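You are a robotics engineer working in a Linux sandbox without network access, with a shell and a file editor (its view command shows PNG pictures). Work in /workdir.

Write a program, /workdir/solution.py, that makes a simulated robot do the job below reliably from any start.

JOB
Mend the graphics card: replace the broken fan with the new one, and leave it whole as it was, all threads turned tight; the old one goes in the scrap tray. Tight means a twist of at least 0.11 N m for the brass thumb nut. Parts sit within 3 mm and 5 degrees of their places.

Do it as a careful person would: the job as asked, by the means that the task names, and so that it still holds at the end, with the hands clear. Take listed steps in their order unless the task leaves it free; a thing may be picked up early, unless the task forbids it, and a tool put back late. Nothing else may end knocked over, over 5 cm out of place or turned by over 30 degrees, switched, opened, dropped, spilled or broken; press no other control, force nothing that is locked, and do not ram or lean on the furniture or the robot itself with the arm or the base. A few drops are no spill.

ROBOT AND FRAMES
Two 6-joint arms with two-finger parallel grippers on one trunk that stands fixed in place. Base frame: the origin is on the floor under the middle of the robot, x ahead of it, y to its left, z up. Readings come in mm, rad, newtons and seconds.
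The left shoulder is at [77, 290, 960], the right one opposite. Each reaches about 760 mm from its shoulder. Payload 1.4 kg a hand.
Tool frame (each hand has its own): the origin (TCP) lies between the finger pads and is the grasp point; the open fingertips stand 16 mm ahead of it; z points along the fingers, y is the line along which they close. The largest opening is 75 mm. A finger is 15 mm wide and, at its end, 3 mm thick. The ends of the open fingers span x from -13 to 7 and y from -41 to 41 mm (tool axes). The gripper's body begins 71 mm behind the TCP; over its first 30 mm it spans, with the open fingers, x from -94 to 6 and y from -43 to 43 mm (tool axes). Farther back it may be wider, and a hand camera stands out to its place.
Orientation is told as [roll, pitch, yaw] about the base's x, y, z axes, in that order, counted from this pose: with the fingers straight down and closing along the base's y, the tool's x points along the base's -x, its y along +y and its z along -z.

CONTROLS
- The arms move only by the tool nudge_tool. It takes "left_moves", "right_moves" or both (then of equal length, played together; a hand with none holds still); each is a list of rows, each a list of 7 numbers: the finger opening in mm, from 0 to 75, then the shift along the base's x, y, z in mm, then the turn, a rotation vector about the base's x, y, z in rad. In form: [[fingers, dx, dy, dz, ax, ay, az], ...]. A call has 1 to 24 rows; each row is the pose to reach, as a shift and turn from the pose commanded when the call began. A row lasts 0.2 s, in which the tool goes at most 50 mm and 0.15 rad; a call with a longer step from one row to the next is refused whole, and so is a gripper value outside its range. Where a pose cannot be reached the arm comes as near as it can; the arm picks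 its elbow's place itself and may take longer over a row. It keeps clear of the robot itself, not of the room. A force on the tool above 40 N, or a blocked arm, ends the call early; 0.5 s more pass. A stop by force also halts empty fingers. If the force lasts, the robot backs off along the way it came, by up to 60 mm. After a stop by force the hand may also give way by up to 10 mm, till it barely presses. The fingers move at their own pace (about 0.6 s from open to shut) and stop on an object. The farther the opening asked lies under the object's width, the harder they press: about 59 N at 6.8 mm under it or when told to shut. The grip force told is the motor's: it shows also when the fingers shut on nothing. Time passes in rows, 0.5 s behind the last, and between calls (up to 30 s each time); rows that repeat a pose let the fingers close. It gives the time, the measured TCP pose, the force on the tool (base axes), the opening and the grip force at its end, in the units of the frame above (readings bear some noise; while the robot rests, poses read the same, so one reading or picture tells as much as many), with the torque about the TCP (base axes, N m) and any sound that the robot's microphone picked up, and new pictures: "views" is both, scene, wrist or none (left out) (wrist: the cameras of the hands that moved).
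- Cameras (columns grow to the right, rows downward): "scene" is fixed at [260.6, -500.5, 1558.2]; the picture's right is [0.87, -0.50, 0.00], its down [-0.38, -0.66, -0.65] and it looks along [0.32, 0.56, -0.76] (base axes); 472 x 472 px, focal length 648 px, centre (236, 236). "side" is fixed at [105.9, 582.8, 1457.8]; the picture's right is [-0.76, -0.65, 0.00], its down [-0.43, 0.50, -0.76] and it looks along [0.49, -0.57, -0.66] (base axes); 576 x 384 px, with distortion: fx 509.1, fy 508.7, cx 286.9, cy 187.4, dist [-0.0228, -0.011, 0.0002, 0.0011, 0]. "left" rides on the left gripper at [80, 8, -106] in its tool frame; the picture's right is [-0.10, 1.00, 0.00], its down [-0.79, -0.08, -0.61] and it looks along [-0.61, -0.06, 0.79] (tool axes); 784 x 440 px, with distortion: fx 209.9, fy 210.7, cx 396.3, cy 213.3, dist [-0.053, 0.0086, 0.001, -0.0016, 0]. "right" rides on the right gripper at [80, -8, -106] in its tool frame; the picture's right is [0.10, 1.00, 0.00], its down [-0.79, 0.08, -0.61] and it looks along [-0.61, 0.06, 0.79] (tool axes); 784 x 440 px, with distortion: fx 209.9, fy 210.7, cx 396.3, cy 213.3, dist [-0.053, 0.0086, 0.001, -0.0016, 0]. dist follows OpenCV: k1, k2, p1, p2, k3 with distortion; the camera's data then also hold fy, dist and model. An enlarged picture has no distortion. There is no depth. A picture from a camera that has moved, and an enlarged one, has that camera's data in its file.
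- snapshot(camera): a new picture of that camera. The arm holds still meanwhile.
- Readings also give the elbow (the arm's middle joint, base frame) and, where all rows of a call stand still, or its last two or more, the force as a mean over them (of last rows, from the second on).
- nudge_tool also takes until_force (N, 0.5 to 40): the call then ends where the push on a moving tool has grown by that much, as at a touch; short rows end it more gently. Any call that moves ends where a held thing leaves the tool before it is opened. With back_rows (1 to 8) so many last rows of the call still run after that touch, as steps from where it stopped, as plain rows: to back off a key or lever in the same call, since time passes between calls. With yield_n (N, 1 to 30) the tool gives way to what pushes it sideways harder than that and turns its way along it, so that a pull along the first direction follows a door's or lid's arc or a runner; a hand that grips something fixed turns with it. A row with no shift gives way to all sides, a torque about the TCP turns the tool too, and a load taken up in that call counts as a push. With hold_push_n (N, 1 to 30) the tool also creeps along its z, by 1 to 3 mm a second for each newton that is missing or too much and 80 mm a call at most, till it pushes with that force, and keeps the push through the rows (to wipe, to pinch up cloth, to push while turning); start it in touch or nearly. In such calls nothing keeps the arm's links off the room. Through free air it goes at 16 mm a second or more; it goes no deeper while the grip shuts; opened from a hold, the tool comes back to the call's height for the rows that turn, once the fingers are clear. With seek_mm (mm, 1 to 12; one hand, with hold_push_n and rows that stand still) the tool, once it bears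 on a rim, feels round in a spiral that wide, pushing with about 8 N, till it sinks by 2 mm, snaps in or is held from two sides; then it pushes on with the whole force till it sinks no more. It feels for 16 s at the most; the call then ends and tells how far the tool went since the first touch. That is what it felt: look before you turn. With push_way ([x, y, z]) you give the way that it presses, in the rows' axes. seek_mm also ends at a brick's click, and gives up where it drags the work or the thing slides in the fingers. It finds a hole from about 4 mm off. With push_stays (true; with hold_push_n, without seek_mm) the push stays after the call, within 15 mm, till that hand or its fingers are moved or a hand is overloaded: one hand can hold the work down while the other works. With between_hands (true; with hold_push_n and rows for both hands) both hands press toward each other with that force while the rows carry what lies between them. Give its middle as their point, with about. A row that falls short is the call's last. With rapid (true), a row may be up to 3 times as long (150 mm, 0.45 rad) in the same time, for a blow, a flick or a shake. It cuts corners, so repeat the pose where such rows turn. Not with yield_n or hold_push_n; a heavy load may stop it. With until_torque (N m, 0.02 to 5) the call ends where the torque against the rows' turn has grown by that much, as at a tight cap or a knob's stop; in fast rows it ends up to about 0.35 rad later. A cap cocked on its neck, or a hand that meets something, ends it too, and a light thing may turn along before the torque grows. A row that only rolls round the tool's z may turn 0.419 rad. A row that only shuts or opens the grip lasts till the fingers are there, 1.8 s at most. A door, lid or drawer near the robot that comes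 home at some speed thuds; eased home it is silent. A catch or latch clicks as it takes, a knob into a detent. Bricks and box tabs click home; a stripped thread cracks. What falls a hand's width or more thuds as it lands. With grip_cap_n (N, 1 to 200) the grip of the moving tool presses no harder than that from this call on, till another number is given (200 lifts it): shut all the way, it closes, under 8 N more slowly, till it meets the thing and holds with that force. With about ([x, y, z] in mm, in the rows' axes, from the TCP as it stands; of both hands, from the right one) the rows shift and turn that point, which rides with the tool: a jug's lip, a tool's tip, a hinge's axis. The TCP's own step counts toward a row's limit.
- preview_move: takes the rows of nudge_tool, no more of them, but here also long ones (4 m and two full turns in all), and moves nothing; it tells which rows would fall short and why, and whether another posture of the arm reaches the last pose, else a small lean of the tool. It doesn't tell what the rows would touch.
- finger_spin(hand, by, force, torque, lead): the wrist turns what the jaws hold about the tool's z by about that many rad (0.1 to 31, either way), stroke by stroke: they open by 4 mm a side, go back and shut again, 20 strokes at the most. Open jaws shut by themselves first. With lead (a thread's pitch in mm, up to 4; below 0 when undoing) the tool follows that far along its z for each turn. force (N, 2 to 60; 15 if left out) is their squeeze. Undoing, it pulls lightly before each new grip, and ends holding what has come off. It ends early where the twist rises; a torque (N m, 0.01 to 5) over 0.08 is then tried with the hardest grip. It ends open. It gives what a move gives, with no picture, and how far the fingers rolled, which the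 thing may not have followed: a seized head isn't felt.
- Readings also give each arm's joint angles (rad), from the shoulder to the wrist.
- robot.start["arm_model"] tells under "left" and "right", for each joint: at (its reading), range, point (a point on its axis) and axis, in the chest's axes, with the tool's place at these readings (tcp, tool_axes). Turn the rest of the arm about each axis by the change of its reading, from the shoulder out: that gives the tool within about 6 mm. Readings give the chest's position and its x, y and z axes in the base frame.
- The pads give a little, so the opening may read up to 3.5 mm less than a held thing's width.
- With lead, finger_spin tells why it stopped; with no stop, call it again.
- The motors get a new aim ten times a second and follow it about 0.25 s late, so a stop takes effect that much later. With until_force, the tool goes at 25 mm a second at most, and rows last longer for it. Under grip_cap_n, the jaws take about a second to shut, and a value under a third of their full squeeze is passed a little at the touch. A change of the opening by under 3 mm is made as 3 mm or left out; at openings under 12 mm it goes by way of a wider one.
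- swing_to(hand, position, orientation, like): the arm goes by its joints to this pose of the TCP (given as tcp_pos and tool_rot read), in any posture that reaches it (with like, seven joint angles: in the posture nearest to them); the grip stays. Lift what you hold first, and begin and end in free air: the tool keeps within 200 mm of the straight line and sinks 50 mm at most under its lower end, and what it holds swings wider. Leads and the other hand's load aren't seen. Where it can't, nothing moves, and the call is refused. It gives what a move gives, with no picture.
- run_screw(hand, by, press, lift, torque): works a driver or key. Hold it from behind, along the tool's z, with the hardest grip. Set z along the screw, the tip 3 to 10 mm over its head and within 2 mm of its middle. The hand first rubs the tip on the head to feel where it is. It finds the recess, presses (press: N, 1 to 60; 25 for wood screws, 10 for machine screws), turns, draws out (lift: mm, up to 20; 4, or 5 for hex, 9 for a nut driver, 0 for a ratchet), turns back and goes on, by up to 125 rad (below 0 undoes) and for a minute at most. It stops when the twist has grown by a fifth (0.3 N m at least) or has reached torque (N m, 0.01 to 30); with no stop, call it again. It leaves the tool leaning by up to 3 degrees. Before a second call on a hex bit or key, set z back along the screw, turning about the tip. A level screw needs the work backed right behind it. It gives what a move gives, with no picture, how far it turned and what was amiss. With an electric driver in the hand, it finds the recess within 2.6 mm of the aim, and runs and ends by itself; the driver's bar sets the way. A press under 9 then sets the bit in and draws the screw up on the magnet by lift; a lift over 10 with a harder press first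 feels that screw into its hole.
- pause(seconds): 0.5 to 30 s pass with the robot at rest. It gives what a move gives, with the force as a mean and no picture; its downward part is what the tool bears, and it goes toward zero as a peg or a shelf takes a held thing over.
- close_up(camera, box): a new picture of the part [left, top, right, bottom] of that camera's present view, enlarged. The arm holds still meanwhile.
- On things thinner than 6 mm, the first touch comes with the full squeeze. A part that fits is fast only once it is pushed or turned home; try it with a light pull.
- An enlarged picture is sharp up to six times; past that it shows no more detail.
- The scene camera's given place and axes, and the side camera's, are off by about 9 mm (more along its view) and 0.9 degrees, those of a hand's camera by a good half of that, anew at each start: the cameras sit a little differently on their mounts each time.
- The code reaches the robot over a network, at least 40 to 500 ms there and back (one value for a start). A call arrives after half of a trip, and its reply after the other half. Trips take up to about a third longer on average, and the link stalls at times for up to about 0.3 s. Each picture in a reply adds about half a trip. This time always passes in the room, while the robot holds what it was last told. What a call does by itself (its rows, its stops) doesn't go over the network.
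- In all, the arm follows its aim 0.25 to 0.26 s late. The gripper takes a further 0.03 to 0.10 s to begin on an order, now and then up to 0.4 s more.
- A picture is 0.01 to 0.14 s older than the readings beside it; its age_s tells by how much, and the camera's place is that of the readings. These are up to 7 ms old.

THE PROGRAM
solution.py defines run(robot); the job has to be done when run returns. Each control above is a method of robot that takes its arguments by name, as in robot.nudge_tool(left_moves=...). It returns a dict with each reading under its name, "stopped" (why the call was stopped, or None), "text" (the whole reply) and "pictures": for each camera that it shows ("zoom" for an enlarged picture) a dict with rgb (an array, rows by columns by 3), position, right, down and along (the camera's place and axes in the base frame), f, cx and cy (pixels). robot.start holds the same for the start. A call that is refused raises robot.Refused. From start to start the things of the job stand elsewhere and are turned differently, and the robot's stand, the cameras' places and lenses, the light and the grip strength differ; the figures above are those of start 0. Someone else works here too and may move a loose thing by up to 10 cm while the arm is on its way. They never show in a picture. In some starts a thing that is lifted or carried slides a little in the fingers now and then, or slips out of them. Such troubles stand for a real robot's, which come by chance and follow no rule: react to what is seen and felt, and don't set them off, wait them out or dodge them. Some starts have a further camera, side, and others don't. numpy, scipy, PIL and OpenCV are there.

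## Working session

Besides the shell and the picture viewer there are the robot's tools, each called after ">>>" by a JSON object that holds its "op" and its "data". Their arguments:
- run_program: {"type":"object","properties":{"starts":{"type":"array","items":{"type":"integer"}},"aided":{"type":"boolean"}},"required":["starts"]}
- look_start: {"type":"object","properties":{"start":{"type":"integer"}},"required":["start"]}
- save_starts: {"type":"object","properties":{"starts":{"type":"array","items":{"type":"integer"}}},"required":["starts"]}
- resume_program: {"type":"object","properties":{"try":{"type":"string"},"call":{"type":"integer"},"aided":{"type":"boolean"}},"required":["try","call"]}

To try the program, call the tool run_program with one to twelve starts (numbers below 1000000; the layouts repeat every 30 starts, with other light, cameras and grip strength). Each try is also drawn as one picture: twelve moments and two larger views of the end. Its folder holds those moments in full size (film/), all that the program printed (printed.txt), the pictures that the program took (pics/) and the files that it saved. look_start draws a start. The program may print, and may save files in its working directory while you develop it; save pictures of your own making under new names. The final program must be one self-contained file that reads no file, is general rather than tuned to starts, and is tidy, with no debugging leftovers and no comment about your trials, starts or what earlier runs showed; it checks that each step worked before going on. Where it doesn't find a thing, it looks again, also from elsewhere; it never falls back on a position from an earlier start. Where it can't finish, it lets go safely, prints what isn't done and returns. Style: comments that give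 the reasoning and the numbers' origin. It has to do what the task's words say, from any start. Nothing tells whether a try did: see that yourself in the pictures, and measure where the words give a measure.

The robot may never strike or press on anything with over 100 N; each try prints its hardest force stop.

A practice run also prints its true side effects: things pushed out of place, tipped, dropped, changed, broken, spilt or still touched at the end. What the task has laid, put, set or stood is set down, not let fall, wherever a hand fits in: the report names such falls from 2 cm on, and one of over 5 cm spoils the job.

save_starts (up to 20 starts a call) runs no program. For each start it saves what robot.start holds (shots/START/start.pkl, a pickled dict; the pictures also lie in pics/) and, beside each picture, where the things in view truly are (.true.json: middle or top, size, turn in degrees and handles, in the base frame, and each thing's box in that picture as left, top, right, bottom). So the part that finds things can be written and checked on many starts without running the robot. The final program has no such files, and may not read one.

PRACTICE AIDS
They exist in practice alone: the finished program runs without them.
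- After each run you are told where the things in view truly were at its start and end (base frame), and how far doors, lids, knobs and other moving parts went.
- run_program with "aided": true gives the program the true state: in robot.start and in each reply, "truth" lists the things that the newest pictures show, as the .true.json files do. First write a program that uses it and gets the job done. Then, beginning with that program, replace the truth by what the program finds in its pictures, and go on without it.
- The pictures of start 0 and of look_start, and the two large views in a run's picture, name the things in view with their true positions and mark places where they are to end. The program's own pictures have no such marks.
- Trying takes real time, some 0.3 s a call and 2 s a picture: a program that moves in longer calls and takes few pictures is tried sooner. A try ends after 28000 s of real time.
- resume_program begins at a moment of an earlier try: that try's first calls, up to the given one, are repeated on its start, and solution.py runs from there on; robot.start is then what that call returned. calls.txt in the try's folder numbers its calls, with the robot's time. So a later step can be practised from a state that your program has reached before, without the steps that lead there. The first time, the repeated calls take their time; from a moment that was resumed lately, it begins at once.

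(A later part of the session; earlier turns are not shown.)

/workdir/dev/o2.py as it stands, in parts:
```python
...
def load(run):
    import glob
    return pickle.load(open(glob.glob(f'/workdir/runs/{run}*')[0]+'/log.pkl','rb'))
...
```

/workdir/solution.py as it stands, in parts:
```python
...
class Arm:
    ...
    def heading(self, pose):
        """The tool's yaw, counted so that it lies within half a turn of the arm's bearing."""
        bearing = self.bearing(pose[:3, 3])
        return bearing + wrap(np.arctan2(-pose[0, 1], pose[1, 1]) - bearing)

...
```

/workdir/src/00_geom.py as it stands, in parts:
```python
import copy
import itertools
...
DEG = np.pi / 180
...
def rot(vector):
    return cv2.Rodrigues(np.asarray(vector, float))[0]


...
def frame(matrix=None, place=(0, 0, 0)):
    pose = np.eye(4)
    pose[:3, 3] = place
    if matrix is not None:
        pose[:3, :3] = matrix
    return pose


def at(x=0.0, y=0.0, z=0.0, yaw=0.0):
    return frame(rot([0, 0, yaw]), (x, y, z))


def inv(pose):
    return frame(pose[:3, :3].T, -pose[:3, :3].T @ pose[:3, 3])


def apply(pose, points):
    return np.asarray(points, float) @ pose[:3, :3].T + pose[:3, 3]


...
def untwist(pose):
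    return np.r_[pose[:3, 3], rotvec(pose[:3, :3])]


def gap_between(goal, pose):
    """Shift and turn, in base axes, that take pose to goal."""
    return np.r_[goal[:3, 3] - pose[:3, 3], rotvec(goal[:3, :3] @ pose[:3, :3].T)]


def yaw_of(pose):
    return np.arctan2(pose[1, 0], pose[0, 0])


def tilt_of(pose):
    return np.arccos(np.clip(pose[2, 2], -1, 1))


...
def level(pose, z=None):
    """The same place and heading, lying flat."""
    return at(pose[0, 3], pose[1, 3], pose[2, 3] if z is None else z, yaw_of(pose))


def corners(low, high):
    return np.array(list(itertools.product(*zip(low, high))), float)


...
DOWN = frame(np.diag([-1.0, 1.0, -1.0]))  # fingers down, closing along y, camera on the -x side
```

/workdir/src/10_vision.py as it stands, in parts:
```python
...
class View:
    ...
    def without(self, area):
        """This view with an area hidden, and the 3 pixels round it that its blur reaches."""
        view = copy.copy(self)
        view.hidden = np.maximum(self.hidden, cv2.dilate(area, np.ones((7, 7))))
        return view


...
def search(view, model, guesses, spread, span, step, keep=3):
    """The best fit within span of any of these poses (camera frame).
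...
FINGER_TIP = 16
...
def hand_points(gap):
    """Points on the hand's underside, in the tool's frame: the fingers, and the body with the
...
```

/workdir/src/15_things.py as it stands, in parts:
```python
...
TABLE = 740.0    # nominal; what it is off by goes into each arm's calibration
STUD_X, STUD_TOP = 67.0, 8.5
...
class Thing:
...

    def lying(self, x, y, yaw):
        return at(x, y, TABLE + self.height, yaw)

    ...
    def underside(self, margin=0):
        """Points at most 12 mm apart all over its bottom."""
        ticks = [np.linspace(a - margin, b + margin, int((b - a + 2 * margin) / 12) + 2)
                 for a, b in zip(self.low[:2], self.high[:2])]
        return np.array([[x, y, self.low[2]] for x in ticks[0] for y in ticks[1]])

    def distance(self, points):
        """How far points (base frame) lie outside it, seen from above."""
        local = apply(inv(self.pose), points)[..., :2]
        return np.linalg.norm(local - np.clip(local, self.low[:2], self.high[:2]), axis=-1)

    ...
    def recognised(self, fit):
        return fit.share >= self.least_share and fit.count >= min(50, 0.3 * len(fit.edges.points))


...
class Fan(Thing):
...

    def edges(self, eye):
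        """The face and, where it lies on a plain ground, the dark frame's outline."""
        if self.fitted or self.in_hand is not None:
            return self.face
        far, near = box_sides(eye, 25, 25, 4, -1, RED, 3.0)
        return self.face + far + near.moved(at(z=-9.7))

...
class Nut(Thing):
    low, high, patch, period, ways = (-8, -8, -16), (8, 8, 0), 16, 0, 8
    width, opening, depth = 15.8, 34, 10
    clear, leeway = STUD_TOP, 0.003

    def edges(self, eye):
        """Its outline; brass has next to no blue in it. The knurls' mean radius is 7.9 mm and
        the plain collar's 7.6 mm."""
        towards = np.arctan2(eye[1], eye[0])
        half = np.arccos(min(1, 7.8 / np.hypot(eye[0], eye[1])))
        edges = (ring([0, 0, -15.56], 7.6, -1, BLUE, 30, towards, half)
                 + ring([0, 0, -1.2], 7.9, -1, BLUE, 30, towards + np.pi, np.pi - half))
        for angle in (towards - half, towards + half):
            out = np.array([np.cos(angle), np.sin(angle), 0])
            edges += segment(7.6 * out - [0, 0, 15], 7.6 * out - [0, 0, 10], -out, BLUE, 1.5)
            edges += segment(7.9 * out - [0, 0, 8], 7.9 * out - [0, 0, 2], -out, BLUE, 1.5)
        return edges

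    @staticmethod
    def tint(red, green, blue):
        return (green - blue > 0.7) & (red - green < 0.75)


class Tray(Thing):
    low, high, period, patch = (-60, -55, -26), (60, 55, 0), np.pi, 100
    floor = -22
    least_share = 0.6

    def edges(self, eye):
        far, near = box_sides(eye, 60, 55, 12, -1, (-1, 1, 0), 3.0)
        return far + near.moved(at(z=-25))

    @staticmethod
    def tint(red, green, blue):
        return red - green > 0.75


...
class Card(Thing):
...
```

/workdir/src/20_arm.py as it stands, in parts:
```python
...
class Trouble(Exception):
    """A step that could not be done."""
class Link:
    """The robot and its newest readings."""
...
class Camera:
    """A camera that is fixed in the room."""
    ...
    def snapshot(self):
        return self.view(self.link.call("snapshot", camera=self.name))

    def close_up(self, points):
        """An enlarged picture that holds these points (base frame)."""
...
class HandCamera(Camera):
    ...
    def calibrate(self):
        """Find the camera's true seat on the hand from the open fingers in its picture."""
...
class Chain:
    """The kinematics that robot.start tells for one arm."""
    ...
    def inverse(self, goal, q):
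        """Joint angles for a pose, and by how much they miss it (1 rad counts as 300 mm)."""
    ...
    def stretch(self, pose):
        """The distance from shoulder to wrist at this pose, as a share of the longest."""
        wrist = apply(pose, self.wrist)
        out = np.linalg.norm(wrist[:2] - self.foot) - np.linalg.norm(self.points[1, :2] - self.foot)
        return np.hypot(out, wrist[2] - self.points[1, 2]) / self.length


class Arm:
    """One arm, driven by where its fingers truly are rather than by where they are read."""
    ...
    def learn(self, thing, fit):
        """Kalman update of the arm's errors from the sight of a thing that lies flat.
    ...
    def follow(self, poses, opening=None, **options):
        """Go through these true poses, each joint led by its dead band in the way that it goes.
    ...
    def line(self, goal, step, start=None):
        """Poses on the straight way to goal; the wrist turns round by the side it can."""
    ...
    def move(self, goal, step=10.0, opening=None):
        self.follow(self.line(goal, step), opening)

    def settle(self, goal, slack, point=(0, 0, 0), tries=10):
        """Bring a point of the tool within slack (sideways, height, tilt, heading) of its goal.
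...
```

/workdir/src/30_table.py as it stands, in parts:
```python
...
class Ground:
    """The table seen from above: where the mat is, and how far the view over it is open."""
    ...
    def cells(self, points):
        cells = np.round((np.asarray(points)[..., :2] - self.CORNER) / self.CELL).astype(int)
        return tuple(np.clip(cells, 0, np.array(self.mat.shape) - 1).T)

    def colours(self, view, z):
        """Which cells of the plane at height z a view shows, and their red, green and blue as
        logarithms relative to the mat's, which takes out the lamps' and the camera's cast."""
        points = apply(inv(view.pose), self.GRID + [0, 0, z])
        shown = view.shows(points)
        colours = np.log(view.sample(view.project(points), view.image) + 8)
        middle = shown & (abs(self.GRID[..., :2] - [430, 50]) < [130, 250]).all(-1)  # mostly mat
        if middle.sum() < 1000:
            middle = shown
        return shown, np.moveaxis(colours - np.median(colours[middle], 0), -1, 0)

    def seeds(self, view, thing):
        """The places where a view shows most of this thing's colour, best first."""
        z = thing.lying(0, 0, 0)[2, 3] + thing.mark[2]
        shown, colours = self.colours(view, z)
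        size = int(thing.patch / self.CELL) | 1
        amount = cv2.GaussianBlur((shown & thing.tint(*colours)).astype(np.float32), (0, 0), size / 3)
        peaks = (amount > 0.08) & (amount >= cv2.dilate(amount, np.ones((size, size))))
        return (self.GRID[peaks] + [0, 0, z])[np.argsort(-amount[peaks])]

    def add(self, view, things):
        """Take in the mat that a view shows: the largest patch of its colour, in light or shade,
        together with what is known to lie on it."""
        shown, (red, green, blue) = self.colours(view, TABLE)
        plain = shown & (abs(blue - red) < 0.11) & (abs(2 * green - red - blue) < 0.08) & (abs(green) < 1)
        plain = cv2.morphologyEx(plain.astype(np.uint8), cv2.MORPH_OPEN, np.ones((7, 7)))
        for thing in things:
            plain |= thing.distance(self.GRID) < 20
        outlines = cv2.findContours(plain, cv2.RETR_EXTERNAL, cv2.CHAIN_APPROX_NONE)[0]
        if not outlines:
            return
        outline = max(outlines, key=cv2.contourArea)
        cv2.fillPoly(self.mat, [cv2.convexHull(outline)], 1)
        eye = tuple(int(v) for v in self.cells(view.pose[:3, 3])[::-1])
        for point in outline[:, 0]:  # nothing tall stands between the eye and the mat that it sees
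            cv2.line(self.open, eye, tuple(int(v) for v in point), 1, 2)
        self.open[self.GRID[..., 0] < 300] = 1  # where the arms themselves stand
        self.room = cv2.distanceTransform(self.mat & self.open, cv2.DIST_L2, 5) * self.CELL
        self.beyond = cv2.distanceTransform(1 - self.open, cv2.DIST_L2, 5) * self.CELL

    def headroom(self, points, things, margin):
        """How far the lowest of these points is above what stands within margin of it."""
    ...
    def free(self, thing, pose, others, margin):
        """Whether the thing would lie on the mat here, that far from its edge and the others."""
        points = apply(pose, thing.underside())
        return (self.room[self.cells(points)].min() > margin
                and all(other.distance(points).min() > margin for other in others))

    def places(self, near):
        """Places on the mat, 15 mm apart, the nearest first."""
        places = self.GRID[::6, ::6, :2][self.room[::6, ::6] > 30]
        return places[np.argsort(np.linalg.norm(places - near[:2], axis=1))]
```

View /workdir/m.png

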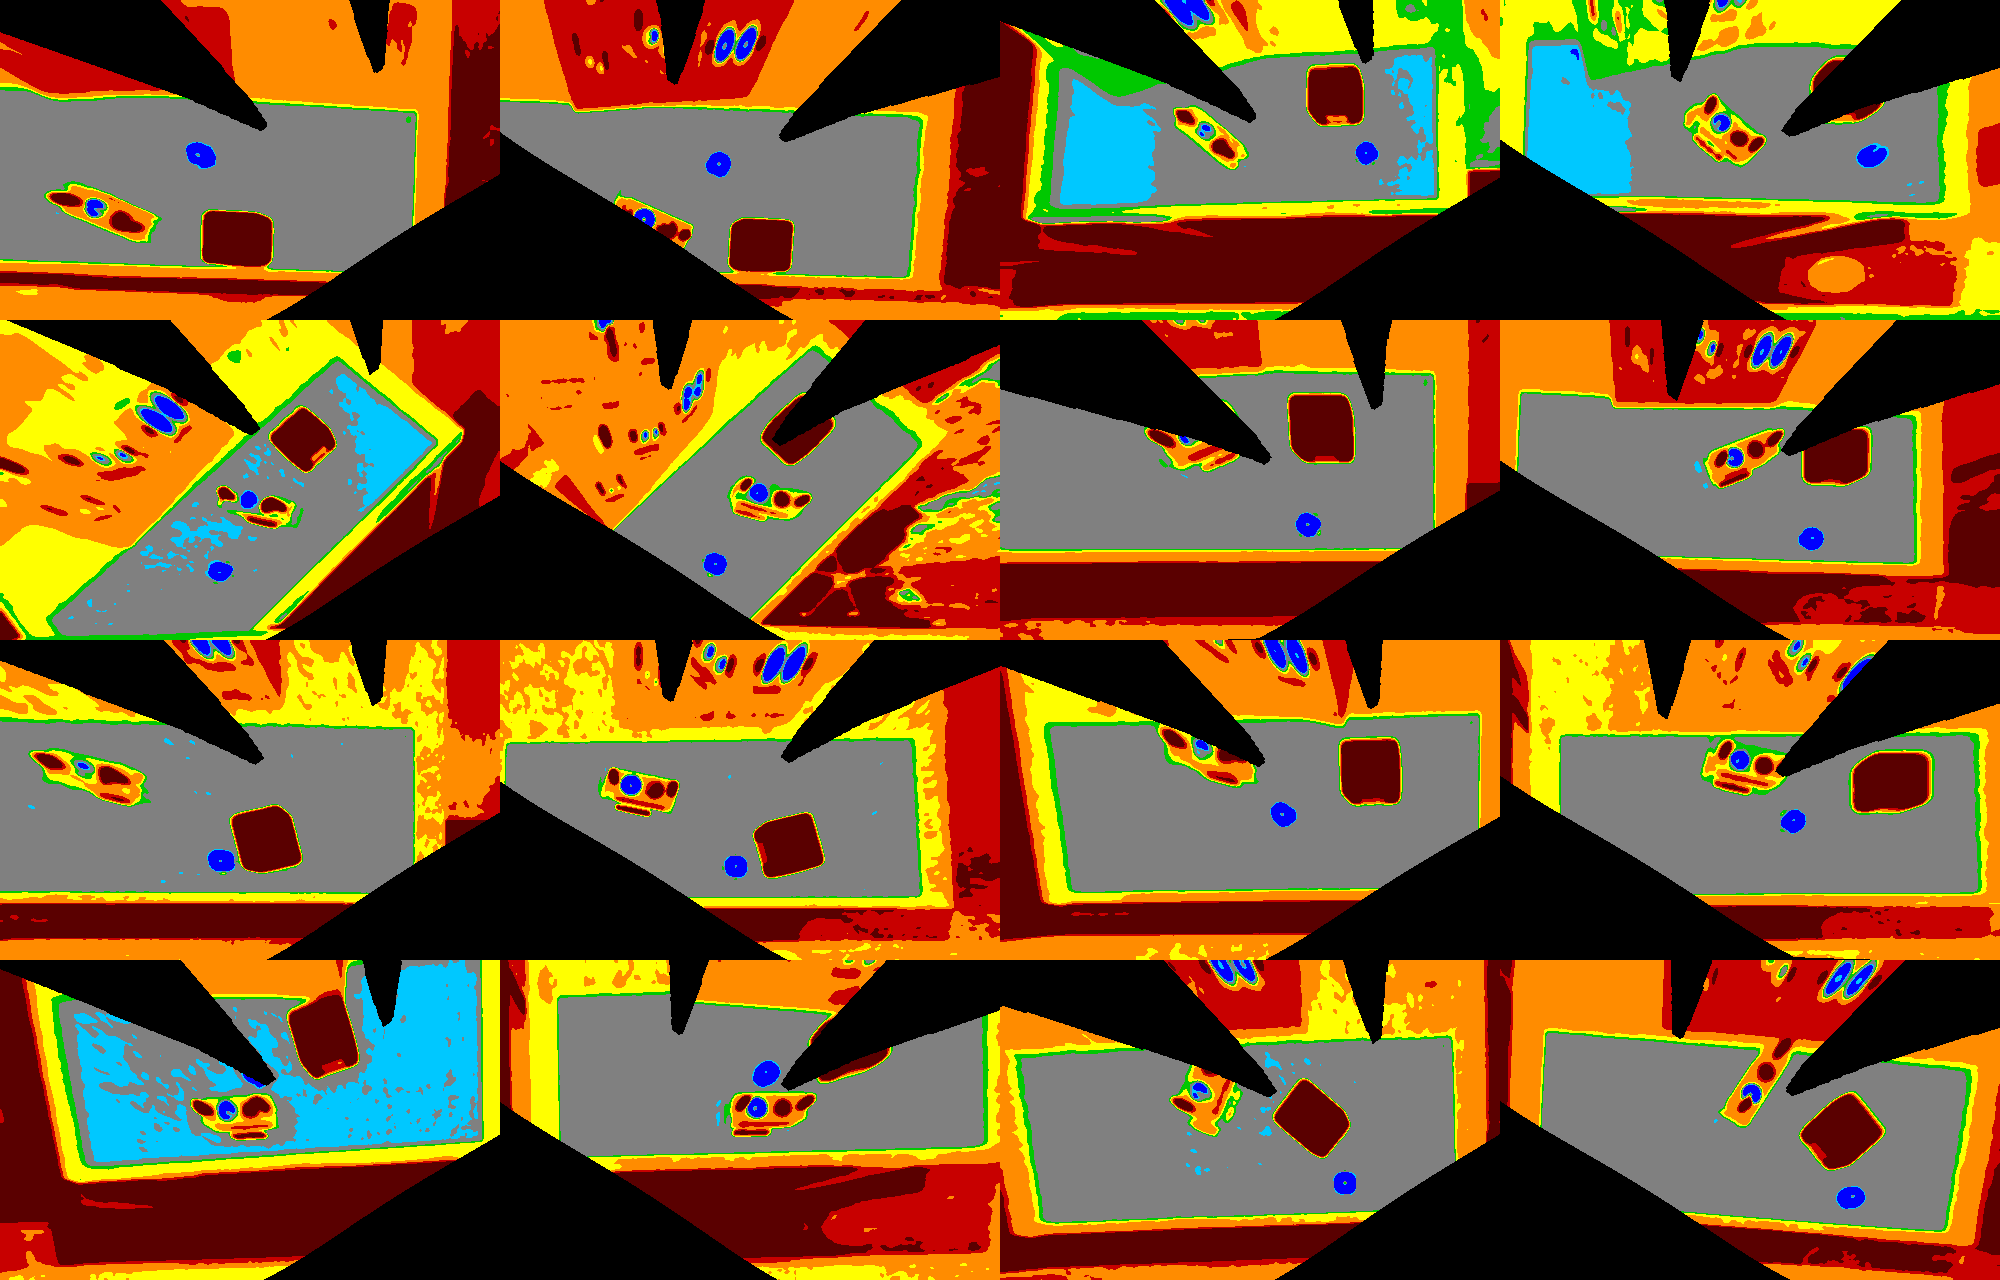

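```bash
cd /workdir && python3 - <<'E'
s=open('src/30_table.py').read()
s=s.replace('''        return shown, np.moveaxis(colours - np.median(colours[middle], 0), -1, 0)
''','''        samples = colours[middle] if middle.any() else np.zeros((1, 3))
        blueness = samples[:, 2] - samples[:, 0]
        samples = samples[blueness >= np.median(blueness) - 0.1]  # drops the floor and the table
        mat = np.median(samples - samples[:, 1:2], 0) + np.median(samples[:, 1])
        return shown, np.moveaxis(colours - mat, -1, 0)
''')
s=s.replace('''        plain = shown & (abs(blue - red) < 0.11) & (abs(2 * green - red - blue) < 0.08) & (abs(green) < 1)
''','''        blueness = cv2.GaussianBlur(blue - red, (0, 0), 1.5)
        plain = shown & (blueness > -0.04) & (blueness < 0.15) & (green > -1)  # table and paper: under -0.06
''')
s=s.replace('''        peaks = (amount > 0.08) & (amount >= cv2.dilate(amount, np.ones((size, size))))
''','''        peaks = (amount > 0.06) & (amount >= cv2.dilate(amount, np.ones((size, size))))
        if thing.pose is not None:  # what has been seen before is moved or rolls only so far
            peaks &= thing.distance(self.GRID) < 200
''')
open('src/30_table.py','w').write(s)
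s=open('src/15_things.py').read()
s=s.replace('''    def lying(self, x, y, yaw):''','''    def put(self, pose):
        self.pose, self.missing = pose, False

    def lying(self, x, y, yaw):''')
s=s.replace('''    floor = -22
''','''    floor, mark = -22, (0, 0, -18)
''')
s=s.replace('''    def edges(self, eye):
        good_fan''','''    def put(self, pose):
        super().put(pose)
        for part in self.parts:
            if part.fitted:
                part.put(pose @ part.seat)

    def edges(self, eye):
        good_fan''')
s=s.replace('''    clear, leeway = STUD_TOP, 0.003
''','''    clear, leeway = STUD_TOP, 0.003
    middle = np.array([0, 0, -8])
    pitch, thread = 0.8, 4.7   # it leaves its thread so far above the shroud, still on the stud
    rise = 0.0                 # how far above the shroud it stands while it is on its stud
''')
open('src/15_things.py','w').write(s)
E
cat > src/40_hands.py <<'E'


# ---------------------------------------------------------------- seeing and handling

# Slack for Arm.settle: sideways, height, tilt and heading.
ROUGH, FINE = (2, 3, 2 * DEG, 3 * DEG), (0.7, 1.2, 1 * DEG, 1.5 * DEG)
LEANS = np.array([0, 12, 22, 32, 40]) * DEG  # beyond 40 degrees the camera would touch the table
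HOVER = 60       # a thing is first looked at from so far above the grip
CLEARANCE = 12   # kept while travelling: four times what the tool strays from its path
ELBOW_ROOM = 25  # kept round what is put down, for the fingers that take it again


def along_ray(eye, pose, point, z):
    """The pose, slid along the line of sight to one of its points till that is at height z."""
    ray = apply(pose, point) - eye
    return at(*(ray * ((z - eye[2]) / ray[2] - 1))) @ pose


class Bench:
    """The two arms, what they know of the table, and how they move things about on it."""

    def __init__(self, robot):
        link = Link(robot)
        self.left, self.right = self.arms = [Arm(link, side) for side in ("left", "right")]
        self.room_cameras = [Camera(link, name) for name in ("scene", "side") if name in robot.start["pictures"]]
        self.card, self.tray, self.ground = Card(), Tray("scrap tray"), Ground()
        self.things = [self.card, self.tray, *self.card.parts]
        self.parked = []

    def lying(self, but=None):
        """What lies about by itself."""
        return [thing for thing in self.things
                if thing.pose is not None and thing.in_hand is None and not thing.fitted and thing is not but]

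    # ---- seeing

    def view_of(self, camera, thing, points):
        """A close-up, without what is held in front of the thing or lies on it."""
        view = camera.close_up(points)
        covers = [(arm.held, arm.pose @ arm.held.in_hand) for arm in self.arms if arm.held not in (None, thing)]
        if thing in (self.card, self.tray) and thing.pose is not None:
            covers += [(other, other.pose) for other in self.lying(thing) if thing.distance(other.pose[:3, 3]) == 0]
        for other, pose in covers:
            view = view.without(other.covers(view, inv(view.pose) @ pose))
        return view

    def is_good_fan(self, thing, place):
        """The card's good fan looks just like the new one, and must never be taken for it."""
        card = self.card
        return (thing is card.new_fan and card.pose is not None
                and np.linalg.norm(place[:2] - apply(card.pose, card.mark)[:2]) < 32)

    def match(self, view, thing, poses, span):
        """The thing's fit near any of these poses, or None."""
        spread = (span, span, span, thing.leeway, thing.leeway, 0.1)
        guesses = [inv(view.pose) @ pose for pose in poses]
        fit = search(view, thing.edges, guesses, spread, span, 1.5 if span < 10 else 3, 3 if span < 10 else 6)
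        if thing.recognised(fit) and not self.is_good_fan(thing, (view.pose @ fit.pose)[:3, 3]):
            return fit

    def guesses(self, view, thing, pose):
        """This pose turned every way about the thing's mark, and at other heights on the same
        line of sight: the arm may be off, or the thing may have fallen on another."""
        count = max(1, round(thing.period / (10 * DEG)))
        turns = thing.period * (np.arange(count) - count // 2) / count
        mark, z = at(*thing.mark), apply(pose, thing.mark)[2]
        return [along_ray(view.pose[:3, 3], pose @ mark @ at(yaw=turn) @ inv(mark), thing.mark, z + lift)
                for turn in turns for lift in (0, 16, 32, -16)]

    def note(self, arm, thing, fit):
        """Take in a sighting by a hand's camera."""
        if not isinstance(thing, (Nut, Tray)):  # these show their tilt too poorly to learn from
            arm.learn(thing, fit)
        pose = arm.camera.pose @ fit.pose
        if isinstance(thing, Nut) and abs(pose[2, 3] - TABLE - thing.height) < 6:
            # So small a thing shows its distance less well than the table's height is known.
            pose = along_ray(arm.camera.pose[:3, 3], pose, thing.middle, TABLE + thing.height / 2)
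        thing.put(pose)

    def scan(self, camera, view, thing):
        """Look for a thing wherever a wide view shows its colour."""
        span, size = 10 + thing.patch / 4, np.linalg.norm(np.subtract(thing.body(), thing.mark), axis=1).max()
        seeds = [seed for seed in self.ground.seeds(view, thing) if not self.is_good_fan(thing, seed)]
        if isinstance(thing, Nut):
            others = [nut for nut in self.card.nuts if nut is not thing and not nut.missing]
            seeds = [seed for seed in seeds if all(nut.distance(seed) > 8 for nut in others)]
        for seed in seeds[:5]:
            reach = size + span
            close = self.view_of(camera, thing, seed + corners((-reach, -reach, 0), (reach, reach, 0)))
            pose = at(*seed, 0 if thing.pose is None else yaw_of(thing.pose)) @ inv(at(*thing.mark))
            fit = self.match(close, thing, self.guesses(close, thing, pose), span)
            if fit:
                if isinstance(camera, HandCamera) and not isinstance(thing, (Nut, Tray)):
                    camera.arm.learn(thing, fit)
                pose = along_ray(camera.pose[:3, 3], camera.pose @ fit.pose, (0, 0, 0), TABLE + thing.height)
                thing.put(level(pose))
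                return True
        return False

    def locate(self, arm, thing, stray=np.inf):
        """Look at a thing from near. If it is not about where it was, plans made for it are void."""
        thing = self.card if thing.fitted else thing
        before = thing.pose
        view = self.view_of(arm.camera, thing, apply(before, thing.body(10)))
        fit = self.match(view, thing, [before @ at(yaw=turn) for turn in (0, -0.06, 0.06)], 7.5)
        if not fit:
            view = self.view_of(arm.camera, thing, apply(before, thing.body(33)))
            fit = self.match(view, thing, self.guesses(view, thing, before), 33)
        if not fit:
            thing.missing = True
            self.scan(arm.camera, arm.camera.snapshot(), thing)
            raise Trouble(f"the {thing.name} is not where it was")
        self.note(arm, thing, fit)
        if np.linalg.norm(apply(thing.pose, thing.body()) - apply(before, thing.body()), axis=1).max() > stray:
            raise Trouble(f"the {thing.name} has moved")

    def viewpoints(self, arm):
        """High and near the robot, clear of anything on the table: first one that looks out over
        the mat, then the parking place, which looks down on its near side, then two more."""
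        s = 1 if arm is self.left else -1
        return [at(x, s * y, z, -s * yaw) @ frame(rot([0, -lean, 0])) @ DOWN for x, y, z, yaw, lean in
                ((350, 300, 1000, 0.55, 0.7), (270, 360, 950, 0.3, 0), (350, 130, 1000, 0.1, 0.55),
                 (360, 150, 950, 0.6, 0.1))]

    def look_round(self, arm, viewpoint, wanted):
        self.travel(arm, viewpoint, 75)
        view = arm.camera.snapshot()
        for thing in wanted:
            if thing.missing or (thing is self.card and arm.landmark is None):
                self.scan(arm.camera, view, thing)
                view.pose = arm.camera.pose
        if arm.landmark is not None:  # before that, the view's direction is some degrees off
            self.ground.add(view, [thing for thing in self.lying() if not thing.missing])

    def find(self, wanted):
        """Look for those of these things that are missing, from everywhere there is to look."""
        for arm in self.arms:
            for viewpoint in self.viewpoints(arm):
                if any(thing.missing for thing in wanted):
                    self.look_round(arm, viewpoint, wanted)
        for thing in wanted:
            for camera in self.room_cameras:
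                if thing.missing:
                    self.park_both()
                    self.scan(camera, camera.snapshot(), thing)
            if thing.missing:
                raise Trouble(f"the {thing.name} is nowhere to be seen")

    def look_in_hand(self, arm, view=None):
        """Measure how the held thing sits in the fingers, and tell whether it was recognised."""
        thing, pose = arm.held, arm.pose @ arm.held.in_hand
        view = view or arm.camera.close_up(apply(pose, thing.body(10)))
        # The pads leave it free to slide along them and to swivel about the line between them.
        swivels = [arm.pose @ frame(rot([0, angle, 0]), (0, 0, 10)) @ at(z=-10) @ thing.in_hand
                   for angle in (0, -0.15, 0.15, -0.3, 0.3)]
        fit = self.match(view, thing, [pose], 4.5) or self.match(view, thing, swivels, 15)
        if fit:
            seen = arm.camera.seat @ fit.pose
            if isinstance(thing, Nut):  # its depth between the fingers is known better than it is seen
                seen = along_ray(arm.camera.seat[:3, 3], seen, thing.middle, apply(thing.in_hand, thing.middle)[2])
            thing.in_hand = seen
        return bool(fit)

    # ---- planning

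    def strain(self, arm, pose, thing):
        """How awkward a tool pose is for taking or leaving a thing; infinite out of reach. The
        unit is one degree of lean, and a millimetre of lacking room counts as four."""
        stretches = [arm.chain.stretch(at(z=z) @ pose) for z in (0, HOVER)]
        roll = abs(arm.chain.roll(pose))
        if max(stretches) > 0.975 or min(stretches) < 0.45 or roll > 1.8:
            return np.inf
        fingers, body = (apply(pose, points) for points in hand_points(thing.opening))
        tip, others = apply(pose, (0, 0, FINGER_TIP)), self.lying(thing)
        beside = [other for other in others if other.distance(tip) > 0]
        room = min(self.ground.headroom(body, others, 8), self.ground.headroom(fingers, beside, 4))
        cost = tilt_of(pose @ DOWN) / DEG + 4 * roll ** 2 + 300 * max(0, max(stretches) - 0.93) + 4 * max(0, 5 - room)
        if isinstance(thing, Fan) and self.card.distance(tip) == 0:  # only the long sides have room
            cost += 1000 * (1 - abs(pose[:3, 1] @ self.card.pose[:3, 1]))
        return cost

    def plan(self, thing, start, goals, arms, leans=LEANS):
        """The easiest way to take a thing from start to one of goals: (strain, arm, grip, goal)."""
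        best = (np.inf, None, None, None)
        for arm, way, lean in itertools.product(arms, range(thing.ways), leans):
            grip = thing.grip(2 * np.pi * way / thing.ways, lean)
            taking = self.strain(arm, start @ grip, thing)
            for goal in goals if taking < best[0] else ():
                total = taking + self.strain(arm, goal @ grip, thing)
                if total < best[0]:
                    best = (total, arm, grip, goal)
        return best

    def spots(self, thing, near, yaws):
        """Poses at which the thing can lie on the mat, the nearest first."""
        others = self.lying(thing)
        for place in self.ground.places(near):
            for yaw in yaws:
                pose = thing.lying(*place, yaw)
                if self.ground.free(thing, pose, others, ELBOW_ROOM):
                    yield pose

    # ---- moving

    def travel(self, arm, goal, opening=None):
        """Up, over and down, and no higher than need be, so that what slips falls a short way."""
        for other in self.arms:
            if other is not arm and other not in self.parked:
                self.park(other)
        self.parked = [other for other in self.arms if other is not arm]
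        points = np.concatenate(hand_points(arm.gap if opening is None else opening))
        if arm.held:
            points = np.r_[points, apply(arm.held.in_hand, arm.held.underside())]
        path, rises = [arm.pose], []
        for pose in arm.line(goal, 25)[:-1]:
            bearing, excess = arm.chain.bearing(pose[:3, 3]), max(0, arm.chain.stretch(pose) - 0.975)
            path.append(at(*(-excess * arm.chain.length * np.array([np.cos(bearing), np.sin(bearing)]))) @ pose)
        path.append(goal)
        for pose in path:
            low = apply(pose, points)
            # A loose part that has been moved unseen stands up to 20 mm high.
            room = min(self.ground.headroom(low, self.lying(), CLEARANCE), low[:, 2].min() - TABLE - 20)
            rises.append(max(0, CLEARANCE - room))
        over = [at(z=max(rises[max(0, k - 1):k + 2])) @ pose for k, pose in enumerate(path)]
        climb = arm.line(over[0], 15) + over[:1] * 2 if rises[0] > 3 else []  # the arm cuts corners
        arm.follow(climb + over[1:] + arm.line(goal, 15, over[-1]), opening)

    def park(self, arm):
        was_parked, self.parked = self.parked, self.arms
        try:
            self.travel(arm, self.viewpoints(arm)[1], None if arm.held else 75)
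        finally:
            self.parked = was_parked
        self.parked = [*was_parked, arm]

    def park_both(self):
        for arm in self.arms:
            if arm not in self.parked:
                self.park(arm)

    def hold(self, arm, thing):
        """Check that the shut fingers are on the thing, and from now on count it as held."""
        if not self.grips(arm, thing):
            raise Trouble(f"the fingers shut to {arm.gap} mm, which is not the {thing.name}")
        arm.held, thing.in_hand, thing.fitted = thing, inv(arm.pose) @ thing.pose, False
        self.touched(thing)

    @staticmethod
    def grips(arm, thing):
        return -3.5 < arm.gap - thing.width < 2.5  # the pads give up to 3.5 mm

    def touched(self, thing):
        for arm in self.arms:
            if arm.landmark is thing:
                arm.landmark = self.ground

    def pick(self, arm, thing, grip):
        self.travel(arm, at(z=HOVER) @ thing.pose @ grip, thing.opening)
        self.locate(arm, thing)
        high, low = (at(z=z) @ thing.pose @ grip for z in (HOVER - 15, thing.depth + 9))
        arm.follow(arm.line(high, 15) + arm.line(low, 10, high))
        self.locate(arm, thing, stray=12)
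        arm.settle(at(z=thing.depth + 9) @ thing.pose @ grip, ROUGH)
        arm.move(thing.pose @ grip, 4)
        self.locate(arm, thing, stray=6)
        arm.settle(thing.pose @ grip, FINE)
        arm.fingers(0)
        self.hold(arm, thing)
        arm.move(at(z=24) @ arm.pose, 3)  # slowly, and far enough to clear any pins

    def let_go(self, arm):
        thing = arm.held
        thing.put(arm.pose @ thing.in_hand)
        arm.held = thing.in_hand = None
        arm.fingers(min(thing.opening, thing.width + 14))

    def set_down(self, arm, goal):
        """Lower the held thing till it stands at goal, and only then let go of it."""
        thing = arm.held
        self.travel(arm, at(z=30) @ goal @ inv(thing.in_hand))
        self.look_in_hand(arm)
        # The joints are soft: 5 mm too far presses with about 4 N.
        near, pressed = (at(z=z) @ goal @ inv(thing.in_hand) for z in (8, -5))
        arm.follow(arm.line(near, 8) + arm.line(pressed, 2.5, near))
        if apply(arm.pose @ thing.in_hand, thing.underside())[:, 2].min() > goal[2, 3] - thing.height + 6:
            self.ground.room[self.ground.cells(apply(goal, thing.underside()))] = 0
            raise Trouble(f"something is in the way of the {thing.name}")
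        self.let_go(arm)
        thing.put(level(thing.pose, goal[2, 3]))
        arm.move(at(z=40) @ arm.pose)

    def put_aside(self, arm):
        """Set the held thing down on the best of the free spots nearby."""
        thing, here = arm.held, arm.pose @ arm.held.in_hand
        yaws = yaw_of(here) + np.array([0, -30, 30, -60, 60, -90, 90]) * DEG
        rated = ((self.strain(arm, spot @ inv(thing.in_hand), thing)
                  + 0.2 * np.linalg.norm(spot[:2, 3] - here[:2, 3]), spot)
                 for spot in self.spots(thing, here[:3, 3], yaws))
        choice = list(itertools.islice((pair for pair in rated if pair[0] < np.inf), 150))
        if not choice:
            raise Trouble(f"there is no room for the {thing.name}")
        self.set_down(arm, min(choice, key=lambda pair: pair[0])[1])

    def fetch(self, thing, goals, arms, leans=LEANS):
        """Take a thing so that one of these arms can bring it to one of goals; gives the arm and
        the goal. If no one grip does, it is first moved to where both arms reach with ease."""
        strain, arm, grip, goal = self.plan(thing, thing.pose, goals, arms, leans)
        if strain > 150:  # out of reach, or the hand would not fit in
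            yaws = np.arange(0, thing.period or 1, 30 * DEG)
            relays = []
            for spot in itertools.islice(self.spots(thing, np.array([340, 0]), yaws), 0, 200, 7):
                turned = [spot @ at(yaw=2 * np.pi * way / thing.ways) for way in range(thing.ways)]
                first = self.plan(thing, thing.pose, turned if thing.period < 4 else [spot], self.arms)
                if first[0] < np.inf:
                    relays.append((first[0] + self.plan(thing, first[3], goals, arms, leans)[0], *first[1:]))
            relay = min(relays, key=lambda way: way[0], default=(np.inf,))
            if relay[0] < strain:
                self.pick(relay[1], thing, relay[2])
                self.set_down(relay[1], relay[3])
                strain, arm, grip, goal = self.plan(thing, thing.pose, goals, arms, leans)
        if strain == np.inf:
            raise Trouble(f"the {thing.name} is out of reach")
        self.pick(arm, thing, grip)
        return arm, goal

    def recover(self):
        """After a trouble: empty the hands, lift them clear, and find what has gone astray."""
        for arm in self.arms:
            thing = arm.held
            if thing and not self.grips(arm, thing):
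                fell = arm.pose @ thing.in_hand
                self.let_go(arm)
                thing.put(thing.lying(fell[0, 3], fell[1, 3], yaw_of(fell)))
                thing.missing = True
            if arm not in self.parked:
                opening = None if arm.held else min(75, arm.gap + 16)
                arm.move(at(z=30) @ arm.pose, 5, opening)
                for thing in self.things:
                    if thing.missing and thing.pose is not None:
                        self.scan(arm.camera, arm.camera.snapshot(), thing)
            if arm.held:
                self.put_aside(arm)
        self.find([thing for thing in self.things if thing.missing])
E
cat > src/50_job.py <<'E'


# ---------------------------------------------------------------- the job

STROKE = 4.0  # the wrist's roll allows 4.2 rad about a vertical axis


class Repair(Bench):
    """The steps of the repair. Each can be begun again after a trouble."""

    def __init__(self, robot):
        super().__init__(robot)
        self.home = None  # where the card lay, if it had to be moved

    def survey(self):
        wanted = [self.card, self.card.new_fan, self.tray]
        self.park_both()
        for arm in self.arms:
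            if not arm.camera.calibrate():
                self.travel(arm, self.viewpoints(arm)[3])
                if not arm.camera.calibrate():
                    raise Trouble(f"the {arm.side} camera does not show the fingers")
        for thing in wanted:
            thing.missing = thing.pose is None
        for arm in self.arms[::-1]:
            for viewpoint in self.viewpoints(arm)[:2]:
                self.look_round(arm, viewpoint, wanted)
        self.find(wanted)

    # ---- the card's place

    def workable(self, pose):
        """Whether the left hand can turn all round both studs of a card that lies here. The nuts
        need the hand upright, and that reaches only about 470 mm from the arm's foot."""
        arm, others = self.left, self.lying(self.card)
        hand = np.concatenate(hand_points(Nut.opening))
        for nut in self.card.nuts:
            poses = [self.over_nut(nut, roll, pose) for roll in np.linspace(-STROKE / 2, STROKE / 2, 7)]
            if not 0.5 < arm.chain.stretch(poses[3]) < 0.96:
                return False
            if self.ground.headroom(np.concatenate([apply(p, hand) for p in poses]), others, CLEARANCE) < 5:
                return False
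        return True

    def bring_card_near(self):
        card, arm = self.card, self.left
        if not self.workable(card.pose):
            yaws = yaw_of(card.pose) + np.array([0, -20, 20, -45, 45]) * DEG
            spots = self.spots(card, card.pose[:3, 3], yaws)
            # 15 mm more than it takes allows for where the card comes to lie.
            goals = [spot for spot in spots if self.workable(spot) and self.workable(at(15) @ spot)][:12]
            arm, goal = self.fetch(card, goals, self.arms)
            self.home = level(card.pose, goal[2, 3]) if self.home is None else self.home
            self.set_down(arm, goal)
        # Views of the card from widely different postures calibrate the arm for the fine work.
        for x, z, roll in ((0, 100, 0), (-50, 60, -1.5), (50, 60, 1.5)):
            place = card.pose @ at(x, 0, z)
            self.travel(self.left, at(*place[:3, 3], self.left.chain.bearing(place[:3, 3]) + roll) @ DOWN)
            self.locate(self.left, card)

    def put_card_back(self):
        if self.home is not None:
            self.set_down(*self.fetch(self.card, [self.home], self.arms))

    # ---- parts on the card

    def look_on_card(self, part):
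        """See the card and a part over it in one picture, so that the arm's errors drop out.
        Gives the part's pose."""
        arm, card = self.left, self.card
        pose = arm.pose @ part.in_hand if arm.held else part.pose
        view = arm.camera.close_up(np.r_[apply(card.pose, card.body(5)), apply(pose, part.body(5))])
        if arm.held:
            seen = arm.pose @ part.in_hand if self.look_in_hand(arm, view) else None
        else:
            fit = self.match(view, part, [pose], 7.5)
            seen = view.pose @ fit.pose if fit else None
        if seen is not None:
            view = view.without(part.covers(view, inv(view.pose) @ seen))
            fit = self.match(view, card, [card.pose @ at(yaw=turn) for turn in (0, -0.05, 0.05)], 7.5)
            if fit:
                card.put(view.pose @ fit.pose)
                return seen
        self.locate(arm, card, stray=4)
        raise Trouble(f"the {part.name} is not seen clearly on the card")

    def seats(self, part):
        """The poses in which a part fits the card. The shroud goes on the way it came off."""
        ways = 1 if part is self.card.shroud else part.ways
        return [part.seat @ at(yaw=2 * np.pi * way / ways) for way in range(ways)]

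    def lower_onto_pins(self, part, depth):
        """Fetch a part and lower it over its pins, till it stands depth above its seat."""
        arm, card = self.left, self.card
        _, goal = self.fetch(part, [card.pose @ seat for seat in self.seats(part)], [arm], LEANS[:1])
        seat, taken = inv(card.pose) @ goal, part.in_hand
        # The pins' chamfers catch about 1.3 mm; the heading may use 0.4 mm of that at the ends.
        slack = (0.4, 1.0, 0.8 * DEG, min(0.1, 0.4 / part.high[0]) if part.period else 0.1)

        def above(z, shift=0):
            return at(*(shift * arm.pose[:2, 0])) @ card.pose @ seat @ at(z=z) @ inv(part.in_hand)

        self.travel(arm, above(part.clear + 16))
        self.look_on_card(part)
        arm.move(above(part.clear + 8))
        for shift in (0, 0, 0.9, -0.9):  # the camera is least sure along its line of sight
            for z in (8, 2, 2, 2):
                self.look_on_card(part)
                slid = untwist(inv(taken) @ part.in_hand)
                if np.linalg.norm(slid[3:5]) > 6 * DEG or (not part.period and np.linalg.norm(slid[:3]) > 2):
                    raise Trouble(f"the {part.name} has slid in the fingers")
                tip = apply(part.in_hand, (0, 0, -part.height))
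                if not arm.settle(above(part.clear + z, shift), slack if z < 8 else FINE, tip) and z < 8:
                    break
            arm.move(above(depth - 4, shift), 1.0)
            if (inv(card.pose @ seat) @ arm.pose @ part.in_hand)[2, 3] < depth + 2:
                return
            arm.move(at(z=8) @ arm.pose, 2)
        raise Trouble(f"the {part.name} does not go onto its pins")

    def fit(self, part):
        arm, card = self.left, self.card
        self.lower_onto_pins(part, 0)
        self.let_go(arm)
        arm.move(at(z=28) @ arm.pose, 5)
        part.fitted = True
        try:
            seen = self.look_on_card(part)
            off = min((untwist(inv(card.pose @ seat) @ seen) for seat in self.seats(part)), key=lambda d: abs(d[5]))
            if np.linalg.norm(off[:3]) > 2 or np.linalg.norm(off[3:]) > 3 * DEG:
                part.put(seen)
                raise Trouble(f"the {part.name} does not sit right")
        except Trouble:
            part.fitted = False
            raise

    def take_off(self, part):
        arm = self.left
        if part.fitted and isinstance(part, Nut):
            self.unscrew(part)
        elif part.fitted or self.card.distance(apply(part.pose, part.underside())).min() < 5:
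            self.fetch(part, [part.pose], [arm], LEANS[:1])
        if arm.held:
            self.put_aside(arm)

    def scrap_old_fan(self):
        fan, tray = self.card.old_fan, self.tray

        def middle(yaw):
            return at(*apply(tray.pose, (0, 0, tray.floor + fan.height)), yaw)

        arm, goal = self.fetch(fan, [middle(yaw) for yaw in np.arange(12) * 30 * DEG], self.arms)
        self.travel(arm, at(z=40) @ goal @ inv(fan.in_hand))
        self.locate(arm, tray)
        self.set_down(arm, middle(yaw_of(goal)))
        self.locate(arm, fan)
        if tray.distance(apply(fan.pose, fan.body(3))).max() > 0:
            raise Trouble("the broken fan is not inside the tray")

    # ---- the nuts

    def over_nut(self, nut, roll, card_pose=None):
        """The tool's pose on a nut on its stud, turned so far from the arm's bearing."""
        top = (self.card.pose if card_pose is None else card_pose) @ nut.seat @ at(z=nut.rise)
        return top @ nut.grip(self.left.chain.bearing(top[:3, 3]) + roll - yaw_of(top), 0)

    def measure_rise(self, nut):
        """Where the line of sight to the nut's middle passes its stud tells how high it stands."""
        nut.pose = self.card.pose @ nut.seat @ at(z=nut.rise)
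        seen = self.look_on_card(nut)
        to_seat = inv(self.card.pose @ nut.seat @ at(*nut.middle))
        eye, middle = apply(to_seat, [self.left.camera.pose[:3, 3], apply(seen, nut.middle)])
        ray = middle - eye
        nut.rise = eye[2] - ray[2] * (eye[:2] @ ray[:2]) / (ray[:2] @ ray[:2])

    def begin_stroke(self, nut, roll):
        """Bring the open fingers round the nut at this roll, and see how high the nut stands."""
        arm, goal = self.left, self.over_nut(nut, roll)
        if np.linalg.norm(gap_between(goal, arm.pose)[:3]) < 10:
            # The fingertips are only 6 mm over the shroud, so they swing back 5 mm higher.
            rolls = np.linspace(arm.chain.roll(arm.pose), roll, 13)
            back = [at(z=5) @ self.over_nut(nut, r) for r in rolls]
            arm.follow(back + [at(z=2) @ goal, goal], nut.opening, rapid=True)
        else:
            self.travel(arm, at(z=30) @ goal, nut.opening)
            self.locate(arm, self.card)
            arm.settle(at(z=30) @ self.over_nut(nut, roll), ROUGH)
            arm.move(self.over_nut(nut, roll), 5)
        self.measure_rise(nut)
        arm.settle(self.over_nut(nut, roll), (1.2, 1.5, 1.2 * DEG, 3 * DEG))

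    def turn_nut(self, nut, angle, pace, press=0.0, **options):
        """Shut the fingers and turn about the stud, following the thread; pace is rad a row."""
        arm, stud = self.left, self.card.pose @ nut.seat
        climb, grasp = angle * nut.pitch / (2 * np.pi), inv(stud) @ arm.pose
        shares = np.linspace(0, 1, int(abs(angle) / pace) + 2)[1:]
        poses = [stud @ at(z=s * climb - press, yaw=s * angle) @ grasp for s in shares]
        stopped = arm.follow(poses, 0, rapid=pace > 0.14, **options)
        if not self.grips(arm, nut):
            raise Trouble(f"the fingers are not on the {nut.name}")
        nut.rise = np.clip(nut.rise + climb, 0, nut.thread)
        return stopped

    def unscrew(self, nut):
        arm = self.left
        for _ in range(16):  # the thread takes ten strokes
            self.begin_stroke(nut, -STROKE / 2)
            self.turn_nut(nut, STROKE, 0.23)
            if nut.rise > nut.thread - 0.5:
                # A light pull: a nut that is still on its thread does not follow.
                held = arm.pose
                arm.move(at(z=5) @ held, 1.5)
                if arm.pose[2, 3] - held[2, 3] > 2:
                    nut.put(arm.pose @ inv(held) @ self.card.pose @ nut.seat @ at(z=nut.rise))
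                    self.hold(arm, nut)
                    arm.move(at(z=12) @ arm.pose, 3)
                    return
                arm.move(held, 2.5)
        raise Trouble(f"the {nut.name} does not come off")

    def screw_on(self, nut):
        arm = self.left
        if not nut.fitted:
            self.lower_onto_pins(nut, nut.thread)
            self.let_go(arm)
            nut.fitted, nut.rise = True, nut.thread
        for _ in range(18):
            self.begin_stroke(nut, STROKE / 2)
            if nut.rise > 0.9:
                self.turn_nut(nut, -STROKE, 0.23, press=1.5)
            elif self.turn_nut(nut, -STROKE, 0.07, until_torque=0.12):
                self.tighten(nut)
                arm.move(at(z=30) @ arm.pose, 5, nut.opening)
                return
        raise Trouble(f"the {nut.name} does not come tight")

    def tighten(self, nut):
        pass

    # ---- all of it

    def steps(self):
        card = self.card
        return [("find the card, the new fan and the tray", self.survey),
                ("bring the card within reach", self.bring_card_near),
                *((f"take off the {part.name}", functools.partial(self.take_off, part))
                  for part in (*card.nuts, card.shroud)),
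                ("put the broken fan in the scrap tray", self.scrap_old_fan),
                *((f"fit the {part.name}", functools.partial(self.fit, part))
                  for part in (card.new_fan, card.shroud)),
                *((f"screw on the {nut.name}", functools.partial(self.screw_on, nut)) for nut in card.nuts),
                ("put the card back", self.put_card_back),
                ("take the hands clear", self.park_both)]

    def attempt(self, name, step):
        for tries in range(6):
            try:
                if tries:
                    self.recover()
                step()
                return True
            except Trouble as why:
                print(f"Trying to {name}: {why}.")
        return False

    def give_up(self):
        """Put down what is held and take the hands clear, as far as that can be done."""
        for thing in self.things:
            thing.missing = False
        self.attempt("let go", lambda: (self.recover(), self.park_both()))


def run(robot):
    repair = Repair(robot)
    steps = repair.steps()
    for done, (name, step) in enumerate(steps):
        if not repair.attempt(name, step):
            repair.give_up()
            print("Not done:", "; ".join(name for name, _ in steps[done:]))
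            return
    print("The fan is replaced, both nuts are tight, and the broken fan is in the scrap tray.")
E
sed -i 's/^import copy$/import copy\nimport functools/' src/00_geom.py
cat > dev/h9.py <<'E'
exec(open('/workdir/dev/o2.py').read())
st=pickle.load(open('/workdir/shots/0/start.pkl','rb')); c=Chain(st['arm_model']['left'],st['chest position']); rng=np.random.default_rng(0); bad=[];n=0
for _ in range(3000):
    r=rng.uniform(150,680); b=rng.uniform(-1,.5); z=rng.uniform(755,860); roll=rng.uniform(-1.8,1.8); lean=rng.choice(LEANS)
    P=at(60+r*np.cos(b),300+r*np.sin(b),z,b+roll)@frame(rot([0,-lean,0]))@DOWN
    s=c.stretch(P)
    if not .45<s<.975: continue
    n+=1; q0=np.array([-b,.7,1.5,.7,1.57,0]); q0[5]=roll*1.0
    q,m=min((c.inverse(P,q0*[1,1,1,1,1,k]) for k in(1,-1)),key=lambda x:x[1])
    marg=np.minimum(q-c.limits[:,0],c.limits[:,1]-q)
    if m>.1 or marg.min()<.08 or q[2]>2.75: bad.append([r,z,roll,lean/DEG,s,m,marg.argmin(),marg.min(),q[2]])
print(n,len(bad)); print(np.array(bad)[:40])
E
python3 dev/h9.py
```

```text
1585 27
[[321.8  805.87   1.8   32.     0.66   0.     5.     0.05   1.93]
 [246.14 859.18  -1.74  40.     0.57  20.     5.     0.     2.14]
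 [439.82 818.62  -1.74  40.     0.89   0.     5.     0.07   1.14]
 [242.21 826.09  -1.75  32.     0.52   0.01   5.     0.06   2.27]
 [365.28 775.19   1.74  40.     0.75   0.     5.     0.04   1.68]
 [227.84 825.96  -1.78  32.     0.5    0.     5.     0.01   2.31]
 [266.86 841.46   1.7   40.     0.59   0.     5.     0.     2.11]
 [383.53 850.96  -1.72  40.     0.8    0.     5.     0.07   1.5 ]
 [197.98 841.96  -1.73  40.     0.48  34.62   5.     0.     2.36]
 [215.31 788.47   1.79  32.     0.46   4.04   5.     0.     2.42]
 [469.52 856.74   1.8   32.     0.96   0.     3.     0.01   0.79]
 [253.22 758.14  -1.75  40.     0.54  20.83   5.     0.     2.22]
 [238.41 788.22   1.8   40.     0.53  38.86   5.     0.     2.25]
 [198.98 844.05   1.64  40.     0.47   9.93   5.     0.     2.39]
 [365.56 846.3   -1.71  40.     0.76   0.     5.     0.07   1.62]
 [347.91 801.24  -1.71  40.     0.71   0.     5.     0.06   1.77]
 [236.57 848.72   1.77  40.     0.55  31.91   5.     0.     2.18]
 [267.73 843.99  -1.76  40.     0.6   18.01   5.     0.     2.07]
 [338.52 808.49   1.72  40.     0.7    0.     5.     0.04   1.81]
 [267.78 834.56  -1.73  40.     0.59   8.91   5.     0.     2.1 ]
 [191.03 835.81  -1.72  40.     0.46  36.93   5.     0.     2.4 ]
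 [396.75 803.82   1.8   40.     0.82   4.1    5.     0.     1.43]
 [193.95 853.3   -1.6   40.     0.46   0.56   5.     0.     2.4 ]
 [213.84 817.85   1.71  40.     0.48  21.71   5.     0.     2.35]
 [194.58 808.56   1.79  40.     0.46  53.67   5.     0.     2.4 ]
 [290.89 845.52   1.74  40.     0.64   6.49   5.     0.     1.97]
 [442.81 784.48  -1.79  40.     0.9    0.     5.     0.02   1.11]]
```

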